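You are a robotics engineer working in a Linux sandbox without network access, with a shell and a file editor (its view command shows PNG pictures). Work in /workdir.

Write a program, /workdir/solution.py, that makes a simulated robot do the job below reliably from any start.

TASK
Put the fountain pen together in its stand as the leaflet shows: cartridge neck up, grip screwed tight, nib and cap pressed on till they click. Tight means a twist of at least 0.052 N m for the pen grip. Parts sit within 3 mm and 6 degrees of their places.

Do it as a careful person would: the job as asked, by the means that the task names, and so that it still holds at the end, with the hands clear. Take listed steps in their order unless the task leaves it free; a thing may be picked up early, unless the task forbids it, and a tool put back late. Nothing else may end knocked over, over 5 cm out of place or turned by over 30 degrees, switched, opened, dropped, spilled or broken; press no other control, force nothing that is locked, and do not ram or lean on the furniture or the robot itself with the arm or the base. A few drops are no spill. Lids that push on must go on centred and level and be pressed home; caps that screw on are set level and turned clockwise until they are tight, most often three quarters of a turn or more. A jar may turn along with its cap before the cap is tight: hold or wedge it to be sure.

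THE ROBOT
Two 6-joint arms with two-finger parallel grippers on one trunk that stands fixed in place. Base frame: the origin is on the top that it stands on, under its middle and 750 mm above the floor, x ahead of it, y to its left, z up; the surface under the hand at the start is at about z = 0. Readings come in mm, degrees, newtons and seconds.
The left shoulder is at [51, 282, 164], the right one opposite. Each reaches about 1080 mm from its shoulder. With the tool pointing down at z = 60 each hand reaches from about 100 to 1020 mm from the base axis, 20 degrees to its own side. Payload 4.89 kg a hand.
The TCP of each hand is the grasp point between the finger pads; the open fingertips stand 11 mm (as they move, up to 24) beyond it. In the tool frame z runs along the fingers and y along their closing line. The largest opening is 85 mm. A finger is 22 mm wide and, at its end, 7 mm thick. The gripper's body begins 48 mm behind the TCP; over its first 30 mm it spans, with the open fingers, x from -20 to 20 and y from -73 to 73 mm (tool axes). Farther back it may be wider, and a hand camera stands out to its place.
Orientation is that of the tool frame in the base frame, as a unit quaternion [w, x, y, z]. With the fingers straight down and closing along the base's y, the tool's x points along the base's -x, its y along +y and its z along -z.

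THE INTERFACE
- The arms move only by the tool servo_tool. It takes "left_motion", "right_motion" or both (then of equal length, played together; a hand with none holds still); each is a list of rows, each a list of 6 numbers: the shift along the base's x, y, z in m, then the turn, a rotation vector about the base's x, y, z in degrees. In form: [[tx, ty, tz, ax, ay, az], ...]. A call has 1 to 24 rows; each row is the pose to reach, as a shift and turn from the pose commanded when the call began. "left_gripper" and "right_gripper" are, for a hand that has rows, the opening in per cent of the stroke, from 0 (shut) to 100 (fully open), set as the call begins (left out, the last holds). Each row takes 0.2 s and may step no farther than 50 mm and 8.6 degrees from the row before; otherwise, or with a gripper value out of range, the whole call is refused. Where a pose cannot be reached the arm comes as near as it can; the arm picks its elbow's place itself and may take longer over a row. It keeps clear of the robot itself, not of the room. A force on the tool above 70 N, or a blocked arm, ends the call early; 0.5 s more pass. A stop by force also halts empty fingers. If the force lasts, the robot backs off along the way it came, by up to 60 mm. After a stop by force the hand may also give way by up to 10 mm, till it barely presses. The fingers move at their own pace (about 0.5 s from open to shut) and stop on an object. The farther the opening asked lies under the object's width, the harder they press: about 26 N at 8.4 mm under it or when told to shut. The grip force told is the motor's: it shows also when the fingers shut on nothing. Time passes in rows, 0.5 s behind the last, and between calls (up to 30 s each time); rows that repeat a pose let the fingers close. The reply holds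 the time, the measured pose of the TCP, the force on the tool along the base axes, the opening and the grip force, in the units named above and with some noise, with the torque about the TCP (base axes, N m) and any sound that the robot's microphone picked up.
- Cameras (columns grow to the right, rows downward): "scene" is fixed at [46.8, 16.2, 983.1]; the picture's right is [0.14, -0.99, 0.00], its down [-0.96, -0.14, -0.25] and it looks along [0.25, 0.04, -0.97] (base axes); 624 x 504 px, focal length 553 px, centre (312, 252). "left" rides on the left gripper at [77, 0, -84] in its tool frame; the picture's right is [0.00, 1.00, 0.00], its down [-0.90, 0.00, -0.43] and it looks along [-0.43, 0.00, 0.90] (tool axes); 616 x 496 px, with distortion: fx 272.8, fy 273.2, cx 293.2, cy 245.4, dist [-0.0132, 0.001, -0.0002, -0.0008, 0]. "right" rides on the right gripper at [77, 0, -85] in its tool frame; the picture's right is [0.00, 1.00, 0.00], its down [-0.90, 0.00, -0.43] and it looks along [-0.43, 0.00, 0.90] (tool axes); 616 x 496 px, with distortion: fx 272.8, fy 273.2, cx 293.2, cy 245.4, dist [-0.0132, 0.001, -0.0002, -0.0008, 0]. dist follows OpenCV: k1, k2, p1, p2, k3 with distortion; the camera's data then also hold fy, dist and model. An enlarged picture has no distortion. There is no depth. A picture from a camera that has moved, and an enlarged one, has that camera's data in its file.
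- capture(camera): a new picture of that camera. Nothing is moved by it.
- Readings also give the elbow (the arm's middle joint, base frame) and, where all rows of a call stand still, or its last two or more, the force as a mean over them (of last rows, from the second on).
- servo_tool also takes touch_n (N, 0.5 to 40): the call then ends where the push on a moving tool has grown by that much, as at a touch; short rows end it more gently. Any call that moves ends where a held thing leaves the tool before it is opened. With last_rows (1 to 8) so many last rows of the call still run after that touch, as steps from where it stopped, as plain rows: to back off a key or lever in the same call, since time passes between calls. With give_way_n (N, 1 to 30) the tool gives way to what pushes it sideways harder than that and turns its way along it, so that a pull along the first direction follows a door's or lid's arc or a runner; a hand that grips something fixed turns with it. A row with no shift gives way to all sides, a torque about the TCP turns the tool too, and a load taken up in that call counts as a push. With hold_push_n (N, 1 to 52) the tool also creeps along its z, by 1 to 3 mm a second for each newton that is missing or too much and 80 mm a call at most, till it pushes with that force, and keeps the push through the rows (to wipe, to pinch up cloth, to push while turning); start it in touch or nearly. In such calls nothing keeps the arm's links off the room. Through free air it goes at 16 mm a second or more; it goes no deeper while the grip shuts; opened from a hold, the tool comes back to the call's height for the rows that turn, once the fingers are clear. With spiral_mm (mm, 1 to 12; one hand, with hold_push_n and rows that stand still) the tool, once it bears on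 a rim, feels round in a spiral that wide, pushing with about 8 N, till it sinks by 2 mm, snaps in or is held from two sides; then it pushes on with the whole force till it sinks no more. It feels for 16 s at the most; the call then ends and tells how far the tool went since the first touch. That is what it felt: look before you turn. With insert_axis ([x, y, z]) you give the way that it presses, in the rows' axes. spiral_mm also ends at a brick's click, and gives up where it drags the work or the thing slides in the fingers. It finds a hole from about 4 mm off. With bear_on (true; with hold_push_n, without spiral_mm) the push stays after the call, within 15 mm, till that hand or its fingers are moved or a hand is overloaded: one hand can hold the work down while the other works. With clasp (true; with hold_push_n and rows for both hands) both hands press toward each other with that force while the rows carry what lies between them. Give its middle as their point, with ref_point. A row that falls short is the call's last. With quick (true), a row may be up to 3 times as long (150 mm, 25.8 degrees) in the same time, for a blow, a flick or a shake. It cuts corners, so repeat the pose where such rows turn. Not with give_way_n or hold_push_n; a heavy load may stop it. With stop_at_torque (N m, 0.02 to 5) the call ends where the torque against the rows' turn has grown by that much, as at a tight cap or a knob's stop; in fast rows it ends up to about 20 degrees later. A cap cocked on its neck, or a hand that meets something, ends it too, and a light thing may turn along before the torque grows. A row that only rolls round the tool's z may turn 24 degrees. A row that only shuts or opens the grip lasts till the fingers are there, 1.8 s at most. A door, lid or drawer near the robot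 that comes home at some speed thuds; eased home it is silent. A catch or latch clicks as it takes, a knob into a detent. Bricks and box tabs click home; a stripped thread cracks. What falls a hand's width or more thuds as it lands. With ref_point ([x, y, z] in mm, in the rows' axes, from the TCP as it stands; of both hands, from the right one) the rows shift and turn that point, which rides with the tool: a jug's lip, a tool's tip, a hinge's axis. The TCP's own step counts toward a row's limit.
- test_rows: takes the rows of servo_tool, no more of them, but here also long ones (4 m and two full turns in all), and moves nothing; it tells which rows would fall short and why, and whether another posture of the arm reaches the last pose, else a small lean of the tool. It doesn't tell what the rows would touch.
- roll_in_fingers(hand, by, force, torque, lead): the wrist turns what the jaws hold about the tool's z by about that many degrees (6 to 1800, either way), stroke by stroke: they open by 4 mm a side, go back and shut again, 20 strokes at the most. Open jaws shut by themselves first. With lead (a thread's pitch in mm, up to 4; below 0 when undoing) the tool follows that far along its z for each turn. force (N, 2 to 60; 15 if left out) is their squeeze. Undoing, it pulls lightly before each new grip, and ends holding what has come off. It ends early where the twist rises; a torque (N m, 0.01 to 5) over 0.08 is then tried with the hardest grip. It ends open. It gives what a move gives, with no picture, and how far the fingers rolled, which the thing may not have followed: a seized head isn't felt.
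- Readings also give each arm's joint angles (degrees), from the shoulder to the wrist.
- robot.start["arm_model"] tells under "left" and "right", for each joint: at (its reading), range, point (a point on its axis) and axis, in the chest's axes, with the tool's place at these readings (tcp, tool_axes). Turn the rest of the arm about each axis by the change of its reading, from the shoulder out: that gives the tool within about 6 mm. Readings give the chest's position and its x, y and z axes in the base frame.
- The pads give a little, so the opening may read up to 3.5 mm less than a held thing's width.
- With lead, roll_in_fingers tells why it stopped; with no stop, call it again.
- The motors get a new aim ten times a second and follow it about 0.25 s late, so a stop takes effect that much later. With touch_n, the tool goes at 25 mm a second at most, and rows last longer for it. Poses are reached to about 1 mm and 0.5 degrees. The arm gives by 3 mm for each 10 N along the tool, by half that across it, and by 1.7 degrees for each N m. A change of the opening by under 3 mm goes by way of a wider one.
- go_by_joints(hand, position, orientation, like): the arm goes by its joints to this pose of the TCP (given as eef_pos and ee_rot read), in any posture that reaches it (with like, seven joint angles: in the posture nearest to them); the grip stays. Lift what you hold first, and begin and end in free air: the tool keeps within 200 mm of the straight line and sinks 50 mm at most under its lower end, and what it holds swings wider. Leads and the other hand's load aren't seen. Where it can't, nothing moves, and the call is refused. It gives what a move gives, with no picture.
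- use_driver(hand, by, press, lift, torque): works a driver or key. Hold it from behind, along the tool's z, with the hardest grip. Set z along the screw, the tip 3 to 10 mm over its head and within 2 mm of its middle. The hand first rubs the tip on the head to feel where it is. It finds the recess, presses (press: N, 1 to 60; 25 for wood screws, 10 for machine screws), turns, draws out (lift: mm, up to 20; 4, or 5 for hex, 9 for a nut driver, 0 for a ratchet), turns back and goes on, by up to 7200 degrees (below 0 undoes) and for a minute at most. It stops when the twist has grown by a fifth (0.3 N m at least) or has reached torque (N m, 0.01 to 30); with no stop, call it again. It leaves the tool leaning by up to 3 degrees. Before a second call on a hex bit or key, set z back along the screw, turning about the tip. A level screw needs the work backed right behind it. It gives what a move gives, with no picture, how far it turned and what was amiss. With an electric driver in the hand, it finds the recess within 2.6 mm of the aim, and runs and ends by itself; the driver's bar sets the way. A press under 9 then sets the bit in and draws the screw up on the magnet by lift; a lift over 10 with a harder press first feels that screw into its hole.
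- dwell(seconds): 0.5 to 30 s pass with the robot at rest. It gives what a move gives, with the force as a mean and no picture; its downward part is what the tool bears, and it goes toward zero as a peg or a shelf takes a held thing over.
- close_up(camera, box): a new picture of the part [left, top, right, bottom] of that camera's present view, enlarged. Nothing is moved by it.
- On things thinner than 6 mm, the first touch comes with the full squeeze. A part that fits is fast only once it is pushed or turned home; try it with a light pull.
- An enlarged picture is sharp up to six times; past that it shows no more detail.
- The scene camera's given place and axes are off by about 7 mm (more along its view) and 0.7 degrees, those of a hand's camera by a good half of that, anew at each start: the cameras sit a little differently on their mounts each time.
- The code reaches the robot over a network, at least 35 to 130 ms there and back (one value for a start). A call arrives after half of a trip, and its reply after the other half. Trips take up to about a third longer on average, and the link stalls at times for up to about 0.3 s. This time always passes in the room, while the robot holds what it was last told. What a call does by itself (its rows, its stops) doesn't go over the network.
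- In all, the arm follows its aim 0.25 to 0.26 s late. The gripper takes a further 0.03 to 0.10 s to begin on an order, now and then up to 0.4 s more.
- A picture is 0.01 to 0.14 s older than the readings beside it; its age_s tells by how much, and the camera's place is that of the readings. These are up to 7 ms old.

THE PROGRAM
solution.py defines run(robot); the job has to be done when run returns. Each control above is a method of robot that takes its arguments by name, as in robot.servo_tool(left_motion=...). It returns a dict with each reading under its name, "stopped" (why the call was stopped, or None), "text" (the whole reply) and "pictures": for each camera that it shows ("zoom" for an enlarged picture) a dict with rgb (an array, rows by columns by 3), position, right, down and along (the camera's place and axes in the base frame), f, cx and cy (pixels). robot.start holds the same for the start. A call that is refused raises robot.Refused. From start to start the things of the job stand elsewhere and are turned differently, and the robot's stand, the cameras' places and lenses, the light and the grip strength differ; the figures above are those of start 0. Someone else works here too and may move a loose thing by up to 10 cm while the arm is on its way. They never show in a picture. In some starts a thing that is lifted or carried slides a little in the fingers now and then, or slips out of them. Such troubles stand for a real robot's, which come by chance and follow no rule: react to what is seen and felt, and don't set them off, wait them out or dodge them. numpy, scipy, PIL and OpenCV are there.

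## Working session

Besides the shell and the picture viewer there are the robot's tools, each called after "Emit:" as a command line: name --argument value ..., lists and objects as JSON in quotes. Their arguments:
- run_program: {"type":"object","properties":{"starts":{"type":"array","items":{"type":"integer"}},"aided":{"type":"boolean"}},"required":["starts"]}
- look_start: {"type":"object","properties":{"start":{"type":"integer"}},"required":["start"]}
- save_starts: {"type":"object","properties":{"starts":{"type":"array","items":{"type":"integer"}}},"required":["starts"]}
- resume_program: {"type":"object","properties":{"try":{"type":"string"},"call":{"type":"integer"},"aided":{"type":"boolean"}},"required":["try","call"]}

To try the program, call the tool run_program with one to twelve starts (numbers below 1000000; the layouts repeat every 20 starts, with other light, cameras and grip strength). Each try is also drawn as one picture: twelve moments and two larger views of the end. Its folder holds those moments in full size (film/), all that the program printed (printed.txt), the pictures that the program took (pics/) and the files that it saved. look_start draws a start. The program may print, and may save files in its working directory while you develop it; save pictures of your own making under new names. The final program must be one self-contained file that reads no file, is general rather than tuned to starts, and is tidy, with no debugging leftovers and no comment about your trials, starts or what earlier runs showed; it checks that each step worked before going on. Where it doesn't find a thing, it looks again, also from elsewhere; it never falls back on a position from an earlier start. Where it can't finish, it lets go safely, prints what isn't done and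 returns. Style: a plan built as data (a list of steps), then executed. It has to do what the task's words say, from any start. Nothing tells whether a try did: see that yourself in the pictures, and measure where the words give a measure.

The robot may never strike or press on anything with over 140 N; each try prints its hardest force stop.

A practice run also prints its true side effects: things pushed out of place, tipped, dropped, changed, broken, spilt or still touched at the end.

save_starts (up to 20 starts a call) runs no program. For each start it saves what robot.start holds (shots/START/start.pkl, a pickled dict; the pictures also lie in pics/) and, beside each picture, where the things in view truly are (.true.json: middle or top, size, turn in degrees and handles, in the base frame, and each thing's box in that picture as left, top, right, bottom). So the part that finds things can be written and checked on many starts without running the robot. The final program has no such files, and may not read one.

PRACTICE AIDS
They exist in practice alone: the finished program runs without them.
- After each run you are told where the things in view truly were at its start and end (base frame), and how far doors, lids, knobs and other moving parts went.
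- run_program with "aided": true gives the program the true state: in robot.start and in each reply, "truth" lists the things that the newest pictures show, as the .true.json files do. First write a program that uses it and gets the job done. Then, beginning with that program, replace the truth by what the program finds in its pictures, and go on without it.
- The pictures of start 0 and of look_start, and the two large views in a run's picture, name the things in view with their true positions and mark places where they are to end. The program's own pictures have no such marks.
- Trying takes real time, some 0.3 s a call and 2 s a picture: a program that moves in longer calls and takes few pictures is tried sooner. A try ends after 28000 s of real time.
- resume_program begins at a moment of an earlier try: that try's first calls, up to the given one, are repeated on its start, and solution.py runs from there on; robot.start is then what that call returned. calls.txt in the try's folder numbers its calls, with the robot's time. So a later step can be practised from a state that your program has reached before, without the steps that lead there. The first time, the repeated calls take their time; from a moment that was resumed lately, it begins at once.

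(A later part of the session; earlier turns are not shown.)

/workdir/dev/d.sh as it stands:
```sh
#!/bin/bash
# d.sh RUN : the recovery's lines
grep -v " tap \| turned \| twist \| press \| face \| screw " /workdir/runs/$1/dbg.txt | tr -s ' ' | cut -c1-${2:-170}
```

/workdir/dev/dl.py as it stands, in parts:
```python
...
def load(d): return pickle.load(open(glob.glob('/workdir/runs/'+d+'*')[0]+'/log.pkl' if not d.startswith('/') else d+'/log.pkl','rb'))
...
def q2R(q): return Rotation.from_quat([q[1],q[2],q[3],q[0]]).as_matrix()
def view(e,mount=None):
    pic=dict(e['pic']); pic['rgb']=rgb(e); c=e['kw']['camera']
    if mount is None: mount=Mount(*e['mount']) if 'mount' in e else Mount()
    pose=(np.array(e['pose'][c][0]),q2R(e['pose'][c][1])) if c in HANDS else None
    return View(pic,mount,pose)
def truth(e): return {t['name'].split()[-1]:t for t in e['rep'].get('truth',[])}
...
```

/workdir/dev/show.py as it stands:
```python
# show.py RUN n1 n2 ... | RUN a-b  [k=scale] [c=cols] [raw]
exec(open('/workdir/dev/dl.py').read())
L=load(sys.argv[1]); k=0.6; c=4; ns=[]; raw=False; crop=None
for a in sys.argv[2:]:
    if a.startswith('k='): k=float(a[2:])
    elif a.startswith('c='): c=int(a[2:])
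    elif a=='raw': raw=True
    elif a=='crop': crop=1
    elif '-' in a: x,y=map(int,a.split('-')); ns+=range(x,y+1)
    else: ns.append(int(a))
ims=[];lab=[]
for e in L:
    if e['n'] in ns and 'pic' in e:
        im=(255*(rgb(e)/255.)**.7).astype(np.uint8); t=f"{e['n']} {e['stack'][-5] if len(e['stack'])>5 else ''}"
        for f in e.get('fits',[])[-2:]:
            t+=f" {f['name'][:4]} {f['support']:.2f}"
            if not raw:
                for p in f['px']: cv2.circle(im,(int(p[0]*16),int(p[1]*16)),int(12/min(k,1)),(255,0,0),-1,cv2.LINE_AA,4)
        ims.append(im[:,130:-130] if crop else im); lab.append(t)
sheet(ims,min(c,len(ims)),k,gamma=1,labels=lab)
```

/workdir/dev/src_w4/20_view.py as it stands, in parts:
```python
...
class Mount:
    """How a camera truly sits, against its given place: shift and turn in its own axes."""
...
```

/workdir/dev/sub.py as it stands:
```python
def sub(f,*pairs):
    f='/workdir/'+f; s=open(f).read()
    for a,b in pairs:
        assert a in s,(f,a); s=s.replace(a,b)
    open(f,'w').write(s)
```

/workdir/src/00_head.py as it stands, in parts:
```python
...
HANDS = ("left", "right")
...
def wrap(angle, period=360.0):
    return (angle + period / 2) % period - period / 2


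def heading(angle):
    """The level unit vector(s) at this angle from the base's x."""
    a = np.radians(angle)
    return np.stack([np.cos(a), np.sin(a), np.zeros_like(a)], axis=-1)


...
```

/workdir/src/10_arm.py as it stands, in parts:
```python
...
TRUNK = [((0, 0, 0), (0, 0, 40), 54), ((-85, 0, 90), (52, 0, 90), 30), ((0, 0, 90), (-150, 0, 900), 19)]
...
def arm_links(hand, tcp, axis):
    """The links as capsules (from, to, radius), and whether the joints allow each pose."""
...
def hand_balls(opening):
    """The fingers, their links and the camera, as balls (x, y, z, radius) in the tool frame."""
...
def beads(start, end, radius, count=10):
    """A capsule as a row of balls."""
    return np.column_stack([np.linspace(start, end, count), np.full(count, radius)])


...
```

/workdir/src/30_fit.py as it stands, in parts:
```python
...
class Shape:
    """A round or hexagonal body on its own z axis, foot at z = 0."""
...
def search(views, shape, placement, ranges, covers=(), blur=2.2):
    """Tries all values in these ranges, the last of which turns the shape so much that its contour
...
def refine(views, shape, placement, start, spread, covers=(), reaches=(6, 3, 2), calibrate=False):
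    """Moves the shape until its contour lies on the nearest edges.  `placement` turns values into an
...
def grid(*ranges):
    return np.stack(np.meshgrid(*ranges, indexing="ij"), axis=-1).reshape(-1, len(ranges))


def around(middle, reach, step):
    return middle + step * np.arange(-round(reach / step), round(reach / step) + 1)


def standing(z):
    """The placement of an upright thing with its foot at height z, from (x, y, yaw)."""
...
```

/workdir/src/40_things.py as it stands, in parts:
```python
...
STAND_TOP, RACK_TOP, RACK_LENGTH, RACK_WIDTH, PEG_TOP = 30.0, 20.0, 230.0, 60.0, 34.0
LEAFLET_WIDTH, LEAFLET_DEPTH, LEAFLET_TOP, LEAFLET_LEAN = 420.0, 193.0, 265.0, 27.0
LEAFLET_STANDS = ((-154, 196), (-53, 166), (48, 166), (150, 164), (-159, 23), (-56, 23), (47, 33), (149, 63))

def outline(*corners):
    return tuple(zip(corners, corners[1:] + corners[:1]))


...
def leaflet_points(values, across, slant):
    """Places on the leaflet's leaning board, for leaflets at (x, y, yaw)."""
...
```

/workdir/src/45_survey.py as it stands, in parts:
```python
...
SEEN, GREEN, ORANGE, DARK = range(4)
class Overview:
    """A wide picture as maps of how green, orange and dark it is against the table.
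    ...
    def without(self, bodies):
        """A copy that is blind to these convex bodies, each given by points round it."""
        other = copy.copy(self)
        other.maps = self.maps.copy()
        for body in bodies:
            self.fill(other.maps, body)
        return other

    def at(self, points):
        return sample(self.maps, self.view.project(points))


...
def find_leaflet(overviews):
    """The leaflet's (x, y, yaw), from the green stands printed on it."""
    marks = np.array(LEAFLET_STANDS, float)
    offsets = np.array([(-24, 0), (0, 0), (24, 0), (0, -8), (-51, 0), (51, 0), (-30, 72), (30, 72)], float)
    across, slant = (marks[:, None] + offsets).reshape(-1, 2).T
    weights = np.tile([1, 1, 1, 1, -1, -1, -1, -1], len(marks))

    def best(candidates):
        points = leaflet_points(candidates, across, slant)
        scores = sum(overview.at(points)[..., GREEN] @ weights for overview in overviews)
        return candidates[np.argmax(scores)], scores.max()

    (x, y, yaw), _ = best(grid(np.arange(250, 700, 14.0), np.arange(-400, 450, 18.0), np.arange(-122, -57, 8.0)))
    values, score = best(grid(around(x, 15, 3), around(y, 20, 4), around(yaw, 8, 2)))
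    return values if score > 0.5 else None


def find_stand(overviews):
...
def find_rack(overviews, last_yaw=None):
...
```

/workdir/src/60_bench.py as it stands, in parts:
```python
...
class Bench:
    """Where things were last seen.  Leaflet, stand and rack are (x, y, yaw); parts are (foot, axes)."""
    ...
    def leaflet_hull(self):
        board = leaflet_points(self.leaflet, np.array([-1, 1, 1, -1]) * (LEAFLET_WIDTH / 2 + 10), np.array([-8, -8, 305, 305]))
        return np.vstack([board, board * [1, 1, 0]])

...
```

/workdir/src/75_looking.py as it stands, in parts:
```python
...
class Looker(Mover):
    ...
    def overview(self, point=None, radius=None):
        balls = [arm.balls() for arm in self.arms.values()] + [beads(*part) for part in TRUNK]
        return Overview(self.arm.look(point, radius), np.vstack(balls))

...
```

View /workdir/pics/a.png

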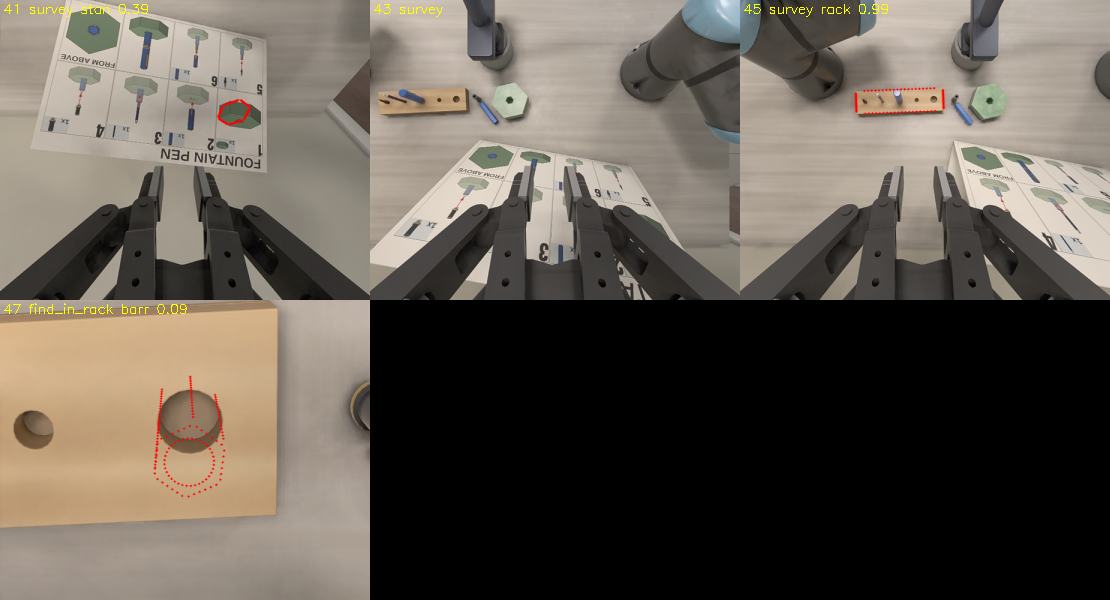

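```bash
cd /workdir; ls dev; cat > dev/surv.py <<'EOF'
# checks leaflet / stand / rack finding on all logged surveys
exec(open('/workdir/dev/dl.py').read())
def _dbg(*a): pass
def balls_of(e):
    out=[beads(*p) for p in TRUNK]
    for h in HANDS:
        tcp,R,w=np.array(e['pose'][h][0]),q2R(e['pose'][h][1]),e['pose'][h][2]; hb=hand_balls(w)
        out.append(np.column_stack([tcp+hb[:,:3]@R.T,hb[:,3]])); out+=[beads(*l) for l in arm_links(h,tcp,R[:,2])[1]]
    return np.vstack(out)
def surveys(d):
    L=load(d); cur=[]; T={}
    for e in L:
        if 'pic' in e and e['stack'][-4:-1]==['survey','overview','look'] or ('pic' in e and 'overview' in e['stack'] and 'likely_spots' not in e['stack']):
            cur.append(e)
        elif 'pic' in e and cur:
            yield cur[:3]; cur=[]
if not os.path.exists('/tmp/surv.pkl'):
    S=[]
    for d in sorted(glob.glob('/workdir/runs/02[0126789]_*')):
        if not os.path.exists(d+'/log.pkl'): continue
        for k,es in enumerate(surveys(d)):
            if k>3: break
            T={}
            for e in es: T.update(truth(e))
            if len(es)==3 and all(n in T for n in('stand','rack','leaflet')):
                S.append((d.split('/')[-1],es[0]['n'],[{q:e[q] for q in('pic','kw','pose','mount') if q in e} for e in es],T))
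    pickle.dump(S,open('/tmp/surv.pkl','wb'))
S=pickle.load(open('/tmp/surv.pkl','rb'))
def ovs(es,first):
    return [Overview(view(e,Mount() if first else None),balls_of(e)) for e in es]
def xyz(T,n): return np.r_[T[n]['centre'][:2],T[n]['yaw']].astype(float)
EOF
cat > /tmp/t1.py <<'EOF'
exec(open('/workdir/dev/surv.py').read())
print(len(S))
import time
E=[]
for d,n,es,T in S:
    o=ovs(es,n<12); l=find_leaflet(o); err=l-xyz(T,'leaflet'); E.append(err)
    if abs(err[:2]).max()>14 or abs(err[2])>4: print(d,n,np.round(err))
print(np.percentile(np.abs(E),[50,90,99],axis=0))
EOF
time python3 /tmp/t1.py
```

```text
build.sh
cal_test.py
calls.py
cover.py
d.sh
dl.py
e1.py
e2.py
e3.py
e4.py
e5.py
e6.py
e7.py
e8.py
ends.py
feas.py
holds.pkl
holds.py
holdtest.py
lay.py
lib0.py
m0.pkl
misc.py
mont.py
nibfit.py
nibs.py
old_job.py
own.py
pole.py
reach.py
rep.py
rest.py
show.py
showS.py
slides.py
spots.py
spots2.py
src_w4
sub.py
t_cal.py
t_ch.py
t_col.py
t_dim.py
t_find.py
t_fit.py
t_kin.py
t_rim.py
t_s.py
tq.py
wrap.py
x1.py
x2.py
x3.py
x4.py
x5.py
x6.py
x7.py
yaw.py
112
020_start13 7 [  3. -17.  -3.]
026_start11 45 [ 1. -5. -6.]
027_start1 7 [ -3. -16.  -1.]
028_start1 7 [ -3. -16.  -1.]
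028_start13 7 [  3. -15.  -3.]
028_start19 255 [  0. -17.  -2.]
029_start19 41 [ -14. -103.    0.]
[[ 2.  6.  2.]
 [ 5. 12.  3.]
 [ 7. 17.  4.]]
real	2m5.122s
user	2m26.997s
sys	0m8.247s
```

```bash
cd /workdir; cat > /tmp/t1.py <<'EOF'
exec(open('/workdir/dev/surv.py').read())
lean=np.radians(LEAFLET_LEAN)
BOARD=Shape(((0,0),(LEAFLET_TOP,0)),lines=outline(*[(u*LEAFLET_WIDTH/2,s*np.sin(lean)-LEAFLET_DEPTH/2,s*np.cos(lean)) for u,s in((1,0),(1,297),(-1,297),(-1,0))]))
def fl(overviews):
    marks = np.array(LEAFLET_STANDS, float)
    offsets = np.array([(-24, 0), (0, 0), (24, 0), (0, -8), (-51, 0), (51, 0), (-30, 72), (30, 72)], float)
    across, slant = (marks[:, None] + offsets).reshape(-1, 2).T
    weights = np.tile([1, 1, 1, 1, -1, -1, -1, -1], len(marks))
    def best(candidates):
        points = leaflet_points(candidates, across, slant)
        scores = sum(overview.at(points)[..., GREEN] @ weights for overview in overviews)
        return candidates[np.argmax(scores)], scores.max()
    rough, _ = best(grid(np.arange(250, 700, 14.0), np.arange(-400, 450, 18.0), np.arange(-122, -57, 8.0)))
    return [best(grid(around(x, 15, 3), around(y, 20, 4), around(rough[2], 8, 2))) for x,y,_ in rough+np.outer([-102,0,102],heading(rough[2]))]
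E=[];M=[]
for d,n,es,T in S[::3]+S[-8:]:
    o=ovs(es,n<12); r=fl(o); t=xyz(T,'leaflet')
    r.sort(key=lambda x:-x[1]); l=r[0][0]; V=[k.view for k in o]
    g=search(V,BOARD,standing(0),(around(l[0],10,2),around(l[1],20,2),around(l[2],6,1)))
    f=refine(V,BOARD,standing(0),g,(5,5,3),reaches=(4,2))
    print(d,n,[round(float(x[1]),2) for x in r],np.round(l-t),np.round(f.values-t),round(f.support,2))
EOF
time python3 /tmp/t1.py
```

```text
020_start13 7 [7.58, 6.56, 3.6] [  3. -17.  -3.] [ 2. -7. -0.] 0.62
020_start16 7 [8.58, 6.45, 4.63] [-4. -7. -2.] [ 1. -4. -0.] 0.43
020_start3 7 [5.68, 4.42, 3.32] [ 2. -4. -4.] [ 4. -1.  0.] 0.64
020_start32 7 [8.05, 6.16, 4.75] [-4. -2. -2.] [-3. -1.  0.] 0.63
020_start9 7 [8.62, 6.73, 4.58] [-4. -5. -2.] [-0.  2.  1.] 0.49
022_start34 6 [8.08, 6.29, 4.35] [-1. -4. -2.] [ 4. -3.  0.] 0.54
022_start34 140 [7.73, 5.83, 3.79] [  2. -10.  -2.] [ 4.  0. -0.] 0.6
022_start37 7 [7.77, 6.04, 4.53] [ 7.  5. -4.] [13. 14. -5.] 0.47
022_start4 7 [6.2, 4.7, 3.87] [-5. -1. -3.] [-0. -0.  0.] 0.43
022_start42 6 [8.43, 6.24, 4.99] [  2. -12.  -2.] [ 7. -3.  1.] 0.61
026_start0 44 [5.4, 3.62, 3.6] [-1. -1. -3.] [ 2. -0.  0.] 0.61
026_start11 7 [7.39, 4.95, 4.77] [ 1. -1. -2.] [ 2. -1. -0.] 0.6
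026_start11 211 [6.22, 4.24, 4.1] [ 1. -5. -4.] [ 3.  2. -0.] 0.63
026_start14 105 [7.9, 5.74, 4.28] [ 2. -8. -2.] [ 3.  0. -0.] 0.66
026_start17 42 [7.38, 5.83, 4.55] [ 1. -3. -2.] [ 3. -1. -0.] 0.58
026_start8 6 [8.09, 5.98, 4.08] [ 2. -8. -2.] [8. 2. 1.] 0.56
026_start8 225 [8.11, 5.84, 4.33] [-1. -8. -2.] [1. 2. 1.] 0.6
027_start1 89 [7.89, 6.47, 3.95] [  0. -14.  -1.] [ 5. -3.  1.] 0.45
027_start12 115 [7.86, 5.82, 4.31] [ 2.  2. -2.] [ 2. -1.  0.] 0.64
027_start16 44 [7.83, 6.06, 4.19] [-1. -7. -2.] [ 5. -5.  3.] 0.44
027_start2 6 [8.35, 6.14, 4.25] [ 0. -6. -2.] [0. 0. 0.] 0.68
027_start2 142 [8.2, 6.14, 4.41] [ 2. -8. -2.] [1. 1. 1.] 0.79
027_start5 88 [7.11, 5.64, 3.98] [ 2. -7. -2.] [ 3. -0.  0.] 0.66
027_start9 47 [7.54, 5.33, 4.14] [ 1. -5. -2.] [ 1. -0. -0.] 0.58
028_start1 7 [7.78, 6.71, 3.65] [ -3. -16.  -1.] [ -2. -11.   0.] 0.49
028_start18 6 [8.22, 6.31, 4.19] [ 0.  3. -3.] [-1.  1. -1.] 0.48
028_start2 6 [8.53, 6.1, 4.35] [ 0. -6. -2.] [ 0. -0.  0.] 0.66
028_start5 6 [7.7, 6.19, 3.84] [-1. -1. -2.] [1. 3. 0.] 0.57
028_start6 253 [8.47, 6.4, 4.42] [  4. -10.  -3.] [ 8. -2.  0.] 0.48
028_start8 6 [8.14, 5.98, 4.06] [ 2. -8. -2.] [5. 3. 2.] 0.51
029_start1 7 [7.65, 6.78, 3.74] [ -3. -14.  -1.] [ 5. -6.  1.] 0.34
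029_start1 218 [8.44, 6.26, 4.55] [  0. -12.  -1.] [ 6. -3.  1.] 0.45
029_start11 111 [6.54, 4.4, 3.94] [ 1. -5. -4.] [ 2. -0. -1.] 0.61
029_start17 42 [7.79, 5.81, 4.7] [ 1. -1. -2.] [ 2. -1. -0.] 0.61
029_start19 7 [8.29, 6.51, 4.43] [-3. -5. -2.] [3. 3. 1.] 0.47
029_start8 43 [7.78, 6.0, 3.96] [  5. -10.  -2.] [11. -2.  1.] 0.53
029_start9 7 [8.59, 6.76, 4.56] [-4. -9. -2.] [-0.  2.  0.] 0.54
029_start9 175 [7.68, 5.57, 4.0] [-2. -5. -2.] [0. 1. 0.] 0.55
029_start8 6 [8.15, 6.04, 4.05] [ 2. -8. -2.] [8. 2. 1.] 0.6
029_start8 43 [7.78, 6.0, 3.96] [  5. -10.  -2.] [11. -2.  1.] 0.53
029_start8 106 [7.93, 6.19, 4.06] [  2. -10.  -2.] [11. -1.  1.] 0.52
029_start8 225 [7.91, 6.07, 3.97] [  5. -10.  -2.] [11. -1.  1.] 0.5
029_start9 7 [8.59, 6.76, 4.56] [-4. -9. -2.] [-0.  2.  0.] 0.54
029_start9 48 [7.46, 5.34, 3.89] [ 1. -1. -2.] [0. 0. 0.] 0.55
029_start9 111 [7.93, 5.58, 4.27] [-2. -5. -2.] [0. 0. 0.] 0.56
029_start9 175 [7.68, 5.57, 4.0] [-2. -5. -2.] [0. 1. 0.] 0.55
real	1m27.340s
user	1m38.254s
sys	0m3.007s
```

```bash
cd /workdir; python3 - <<'EOF'
exec(open('/workdir/dev/sub.py').read())
sub('src/45_survey.py',
('''    (x, y, yaw), _ = best(grid(np.arange(250, 700, 14.0), np.arange(-400, 450, 18.0), np.arange(-122, -57, 8.0)))
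    values, score = best(grid(around(x, 15, 3), around(y, 20, 4), around(yaw, 8, 2)))
''','''    rough, _ = best(grid(np.arange(250, 700, 14.0), np.arange(-400, 450, 18.0), np.arange(-122, -57, 8.0)))
    columns = rough + np.outer([-1, 0, 1], LEAFLET_COLUMN * heading(rough[2]))     # the print repeats
    values, score = best(np.vstack([
        grid(around(x, 15, 3), around(y, 20, 4), around(yaw, 8, 2)) for x, y, yaw in columns]))
'''))
sub('src/40_things.py',
('''LEAFLET_WIDTH, LEAFLET_DEPTH, LEAFLET_TOP, LEAFLET_LEAN = 420.0, 193.0, 265.0, 27.0
''','''LEAFLET_WIDTH, LEAFLET_DEPTH, LEAFLET_TOP, LEAFLET_LEAN, LEAFLET_COLUMN = 420.0, 193.0, 265.0, 27.0, 102.0
'''))
EOF
cat > /tmp/t1.py <<'EOF'
exec(open('/workdir/dev/surv.py').read())
_r=refine; last=[]
def refine(*a,**k):
    f=_r(*a,**k); last.append(f.support); return f
E=[]
for d,n,es,T in S:
    o=ovs(es,n<12); b=Bench(); b.leaflet=find_leaflet(o); tb=[k.without([b.leaflet_hull()]) for k in o]
    s=find_stand(tb); r=find_rack(tb); e=np.r_[b.leaflet-xyz(T,'leaflet'),s-xyz(T,'stand'),r-xyz(T,'rack'),last[-2:]]; e[5]=wrap(e[5],60); e[8]=wrap(e[8]); E.append(e)
    if abs(e[1])>20 or abs(e[3:5]).max()>8 or abs(e[6:8]).max()>8 or abs(e[5])>4 or abs(e[8])>3 or min(e[9:])<.7: print(d,n,np.round(e,2).tolist())
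print(np.round(np.percentile(np.abs(E),[0,5,50,95,100],axis=0),2))
EOF
time python3 /tmp/t1.py
```

```text
020_start15 194 [-1.0, -7.0, -2.0, -0.05, 1.06, 0.51, -0.12, 1.32, -179.5, 1.0, 0.98]
022_start34 92 [2.0, -10.0, -2.0, 1.75, -0.18, -0.37, 1.67, -0.84, 179.19, 1.0, 1.0]
022_start34 140 [2.0, -10.0, -2.0, 1.68, -0.14, -0.25, 1.48, -0.56, 179.23, 1.0, 1.0]
022_start37 7 [7.0, 5.0, -4.0, 4.1, 8.42, -1.39, 5.85, 8.96, -0.47, 0.99, 0.72]
026_start0 44 [-1.0, -1.0, -3.0, -0.04, -0.63, -0.16, 0.21, -0.44, 179.88, 1.0, 1.0]
026_start0 130 [2.0, -1.0, -3.0, -0.19, -0.17, 0.05, 0.15, -0.6, 179.96, 1.0, 1.0]
026_start0 196 [-1.0, -1.0, -3.0, -0.15, -0.17, -0.08, 0.09, -0.76, -179.89, 1.0, 1.0]
026_start11 145 [1.0, -5.0, -4.0, 1.0, 1.03, 0.67, 1.35, 1.66, -179.97, 1.0, 0.96]
026_start11 211 [1.0, -5.0, -4.0, 0.86, 1.21, 0.52, 1.12, 1.71, 179.97, 1.0, 0.99]
026_start14 42 [-1.0, -10.0, -2.0, 0.66, 0.07, -0.35, 1.02, -0.38, 179.97, 1.0, 1.0]
026_start14 105 [2.0, -8.0, -2.0, 0.51, 0.08, -0.38, 1.16, 0.17, 179.93, 1.0, 0.94]
026_start14 170 [2.0, -10.0, -2.0, 0.86, -0.12, -0.36, 0.94, -0.6, 179.94, 1.0, 1.0]
026_start17 42 [1.0, -3.0, -2.0, 1.08, -0.18, -0.61, 2.14, -0.28, -179.84, 1.0, 0.96]
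026_start17 105 [1.0, -1.0, -2.0, 1.12, 0.15, -0.8, 2.26, -0.62, -179.82, 1.0, 0.96]
026_start17 210 [1.0, -9.0, -2.0, 0.67, 0.33, -0.27, 0.95, -0.55, -179.42, 1.0, 0.96]
027_start1 43 [0.0, -14.0, -1.0, 1.04, -0.67, 0.06, 0.72, -1.43, 179.68, 1.0, 0.99]
027_start1 89 [0.0, -14.0, -1.0, 1.27, -0.74, -0.11, 0.99, -1.68, 179.64, 1.0, 0.98]
027_start12 44 [2.0, 2.0, -2.0, 0.99, -0.17, -0.05, 0.22, -0.1, 179.18, 1.0, 1.0]
027_start12 115 [2.0, 2.0, -2.0, 0.77, -0.27, -0.25, 0.54, -0.43, 179.3, 1.0, 1.0]
027_start12 175 [2.0, -6.0, -2.0, 0.87, 0.08, -0.3, 0.46, -0.08, 179.37, 1.0, 1.0]
027_start16 44 [-1.0, -7.0, -2.0, -1.62, 0.5, 0.93, -0.48, 0.6, -179.71, 1.0, 1.0]
027_start16 90 [-1.0, -3.0, -2.0, -1.48, 0.5, 0.83, -0.23, 0.62, -179.63, 1.0, 0.99]
027_start16 148 [-1.0, -11.0, -2.0, -0.71, -1.19, 0.34, -0.2, -1.15, 179.87, 1.0, 0.99]
027_start5 44 [2.0, -11.0, -2.0, 1.66, -0.39, -0.1, 0.98, -0.3, 179.99, 1.0, 1.0]
027_start5 88 [2.0, -7.0, -2.0, 1.06, -0.25, -0.36, 0.81, -0.36, -179.99, 1.0, 1.0]
027_start5 151 [2.0, 1.0, -2.0, 0.07, -0.35, -0.34, 0.7, -0.46, 179.86, 1.0, 1.0]
027_start9 47 [1.0, -5.0, -2.0, 0.99, 0.06, -0.23, 0.47, 0.13, 179.47, 1.0, 0.99]
027_start9 97 [1.0, -5.0, -2.0, 0.89, 0.29, -0.13, 0.74, -0.3, 179.58, 1.0, 0.99]
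027_start9 134 [1.0, -1.0, -2.0, 1.19, 0.25, -0.19, 0.73, -0.22, 179.4, 1.0, 0.99]
028_start19 255 [0.0, -17.0, -2.0, -1.76, -0.92, -0.67, 0.37, -0.94, 179.29, 0.97, 0.96]
028_start5 265 [2.0, -11.0, -2.0, 0.89, -0.31, -0.25, -0.22, -1.0, 179.94, 1.0, 1.0]
028_start6 253 [4.0, -10.0, -3.0, 1.72, 0.36, -0.28, 1.82, -0.71, 179.84, 0.92, 0.98]
028_start6 299 [4.0, -10.0, -3.0, 1.55, 0.47, 0.01, 1.68, -0.57, 179.93, 0.93, 1.0]
028_start9 98 [-2.0, -5.0, -2.0, -0.01, -0.14, 0.23, -0.3, -0.57, -179.4, 1.0, 0.99]
029_start1 46 [3.0, 0.0, -1.0, 1.21, -0.42, 0.12, 0.77, -1.13, -179.92, 0.92, 0.98]
029_start1 110 [0.0, -8.0, -1.0, 1.37, -0.47, 0.19, 0.75, -1.28, 179.97, 1.0, 0.98]
029_start1 218 [0.0, -12.0, -1.0, 1.56, -0.59, 0.49, 0.72, -1.59, -179.95, 1.0, 0.98]
029_start11 45 [1.0, -5.0, -4.0, 1.28, 0.23, -0.06, 0.88, 0.54, 179.63, 1.0, 1.0]
029_start11 111 [1.0, -5.0, -4.0, 0.79, 0.63, -0.22, 0.83, 0.48, 179.7, 1.0, 1.0]
029_start11 195 [1.0, -1.0, -2.0, 0.28, 0.28, 0.57, 0.71, 1.09, -179.48, 1.0, 1.0]
029_start17 42 [1.0, -1.0, -2.0, 1.03, 0.15, -0.53, 1.45, -0.98, -179.9, 0.96, 0.96]
029_start17 105 [1.0, -9.0, -2.0, 0.87, -0.13, 0.44, 1.62, -0.45, -179.86, 1.0, 0.96]
029_start17 168 [1.0, -1.0, -2.0, 0.96, -0.43, 0.37, 1.6, -0.22, -179.91, 1.0, 0.96]
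029_start19 41 [0.2, -1.99, -2.0, -0.47, -0.65, -0.35, -0.09, -0.59, 179.92, 1.0, 0.99]
029_start9 48 [1.0, -1.0, -2.0, 0.47, -0.64, 0.24, 0.18, -0.13, 179.91, 1.0, 0.99]
029_start9 111 [-2.0, -5.0, -2.0, 0.2, -0.69, 0.42, 0.03, 0.03, 179.91, 1.0, 0.99]
029_start9 175 [-2.0, -5.0, -2.0, 0.01, -0.4, 0.13, 0.04, 0.36, 179.86, 1.0, 0.99]
[[0.0000e+00 0.0000e+00 1.0000e+00 1.0000e-02 3.0000e-02 0.0000e+00
  3.0000e-02 3.0000e-02 0.0000e+00 9.2000e-01 7.1000e-01]
 [0.0000e+00 1.0000e+00 1.0000e+00 1.7000e-01 8.0000e-02 4.0000e-02
  1.1000e-01 1.0000e-01 4.0000e-02 9.6000e-01 7.7000e-01]
 [2.0000e+00 5.5000e+00 2.0000e+00 1.3700e+00 7.9000e-01 3.1000e-01
  1.0600e+00 8.8000e-01 6.6000e-01 1.0000e+00 9.8000e-01]
 [5.0000e+00 1.4000e+01 4.0000e+00 5.1200e+00 5.3300e+00 7.7000e-01
  5.2000e+00 5.5200e+00 1.7996e+02 1.0000e+00 1.0000e+00]
 [7.0000e+00 1.7000e+01 6.0000e+00 6.3200e+00 8.4200e+00 1.3900e+00
  5.9200e+00 8.9600e+00 1.7999e+02 1.0000e+00 1.0000e+00]]
real	6m5.913s
user	6m28.878s
sys	0m11.406s
```

```bash
cd /workdir; dev/d.sh 029_start11 250| sed -n '/#345/,$p' | grep -v "standing\|lying \[\|bore\|spot" | head -50; python3 dev/show.py 029_start11 274-279 k=0.6 c=3
```

```text
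#357 t1004 ends 3 [(np.float64(0.26), [212.0, -258.0, 24.0], [0.07, -1.0, -0.02]), (np.float64(0.11), [215.0, -295.0, 22.0], [-0.12, 0.99, 0.02]), (np.float64(0.22), [208.0, -258.0, 4.0], [0.08, -1.0, -0.02]), (np.float64(0.12), [211.0, -295.0, 12.0]
#363 t1024 ends 3 [(np.float64(0.52), [471.0, -135.0, 8.0], [-0.96, 0.26, -0.03]), (np.float64(0.32), [435.0, -125.0, 8.0], [0.96, -0.27, -0.05])]
#374 t1090 TROUBLE the grip is not to be seen
#384 t1122 see grip [ 1.3 -2.9 0. 1. 0. 0. ] 0.11
#387 t1125 height grip [ 0. -0.6 -3.2 0. 0. 0. ] 0.18
#401 t1175 ends 3 [(np.float64(0.46), [168.0, -182.0, 21.0], [0.03, 0.92, -0.4]), (np.float64(0.3), [171.0, -148.0, 8.0], [-0.07, -0.94, 0.34]), (np.float64(0.31), [200.0, -178.0, 23.0], [-1.0, -0.07, 0.01]), (np.float64(0.55), [164.0, -180.0, 20.0],
#412 t1234 ends 3 [(np.float64(0.23), [201.0, -91.0, 3.0], [-0.92, -0.01, 0.4]), (np.float64(0.23), [166.0, -91.0, 17.0], [0.94, 0.03, -0.35]), (np.float64(0.17), [206.0, -100.0, 19.0], [-0.26, 0.91, -0.32]), (np.float64(0.17), [198.0, -67.0, 6.0], [
#420 t1268 ends 3 [(np.float64(0.21), [174.0, -93.0, 9.0], [-0.97, -0.1, 0.22]), (np.float64(0.05), [137.0, -96.0, 22.0], [0.9, 0.06, -0.43]), (np.float64(0.2), [162.0, -91.0, 23.0], [0.99, 0.04, 0.14]), (np.float64(0.09), [198.0, -87.0, 24.0], [-0.9
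#436 t1371 ends 3 [(np.float64(0.26), [212.0, -258.0, 25.0], [0.07, -1.0, -0.02]), (np.float64(0.1), [215.0, -293.0, 22.0], [-0.12, 0.99, -0.04]), (np.float64(0.22), [208.0, -258.0, 5.0], [0.06, -1.0, -0.01]), (np.float64(0.11), [211.0, -296.0, 10.0]
#442 t1392 ends 3 [(np.float64(0.52), [471.0, -134.0, 8.0], [-0.97, 0.26, -0.02]), (np.float64(0.32), [435.0, -124.0, 6.0], [0.96, -0.29, 0.01])]
#462 t1472 see grip [ 1.7 -3.1 0. 1. 0. -0. ] 0.12
#465 t1475 height grip [ 0. -0.7 -2.8 0.2 0. 0. ] 0.22
#474 t1500 lying grasp left [ 154. -193. 53.] [ 0.6 0.34 -0.72] 0.69 12.0
#482 t1527 TROUBLE the fingers shut to 17.4 mm, which is not the grip's width
#495 t1551 see grip [-6.6 -0.4 0. 2. -0. -0. ] 0.13
#498 t1554 height grip [ 0. -0.7 -3.3 0.1 0. -0. ] 0.23
#512 t1604 ends 3 [(np.float64(0.18), [184.0, -154.0, 28.0], [-0.4, -0.82, -0.41]), (np.float64(0.0), [171.0, -183.0, 6.0], [0.35, 0.86, 0.37]), (np.float64(0.29), [180.0, -151.0, 18.0], [-0.31, -0.94, -0.11]), (np.float64(0.16), [170.0, -185.0, 9.0]
#524 t1679 ends 3 [(np.float64(0.24), [173.0, -92.0, 7.0], [-0.97, -0.06, 0.22]), (np.float64(0.1), [137.0, -94.0, 20.0], [0.92, 0.03, -0.4]), (np.float64(0.22), [162.0, -91.0, 23.0], [0.99, 0.06, 0.09]), (np.float64(0.13), [196.0, -87.0, 17.0], [-0.
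#538 t1777 ends 3 [(np.float64(0.27), [212.0, -258.0, 23.0], [0.07, -1.0, -0.02]), (np.float64(0.21), [214.0, -296.0, 22.0], [-0.04, 1.0, 0.02]), (np.float64(0.22), [205.0, -258.0, 2.0], [0.09, -1.0, -0.02]), (np.float64(0.13), [210.0, -297.0, 6.0], 
#539 t1787 TROUBLE the left arm cannot get to [ 252. -387. 206.]
#548 t1804 see grip [ 0.2 -3.3 -0. 1. -0. 0. ] 0.12
#551 t1806 height grip [ 0. -0.7 -3.1 0. 0. -0. ] 0.2
#565 t1856 ends 3 [(np.float64(0.51), [181.0, -151.0, 9.0], [-0.28, -0.92, 0.27]), (np.float64(0.0), [170.0, -187.0, 23.0], [0.28, 0.9, -0.34]), (np.float64(0.42), [180.0, -153.0, 25.0], [-0.3, -0.87, -0.39]), (np.float64(0.08), [169.0, -186.0, 6.0],
#577 t1928 ends 3 [(np.float64(0.24), [173.0, -92.0, 7.0], [-0.97, -0.1, 0.23]), (np.float64(0.12), [137.0, -96.0, 20.0], [0.92, 0.08, -0.39]), (np.float64(0.2), [162.0, -93.0, 24.0], [0.99, 0.11, 0.13]), (np.float64(0.09), [198.0, -92.0, 23.0], [-1.
#591 t2026 ends 3 [(np.float64(0.18), [207.0, -258.0, 6.0], [-0.01, -0.99, -0.12]), (np.float64(0.04), [210.0, -298.0, 5.0], [-0.12, 0.99, 0.02]), (np.float64(0.2), [210.0, -258.0, 25.0], [0.08, -1.0, -0.01]), (np.float64(0.07), [216.0, -295.0, 27.0]
#597 t2049 ends 3 [(np.float64(0.62), [471.0, -134.0, 8.0], [-0.97, 0.26, -0.01]), (np.float64(0.34), [435.0, -125.0, 5.0], [0.96, -0.28, 0.07])]
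#597 t2049 TROUBLE there is no room to take hold of the grip
#604 t2065 TROUBLE there is no room to take hold of the grip
```

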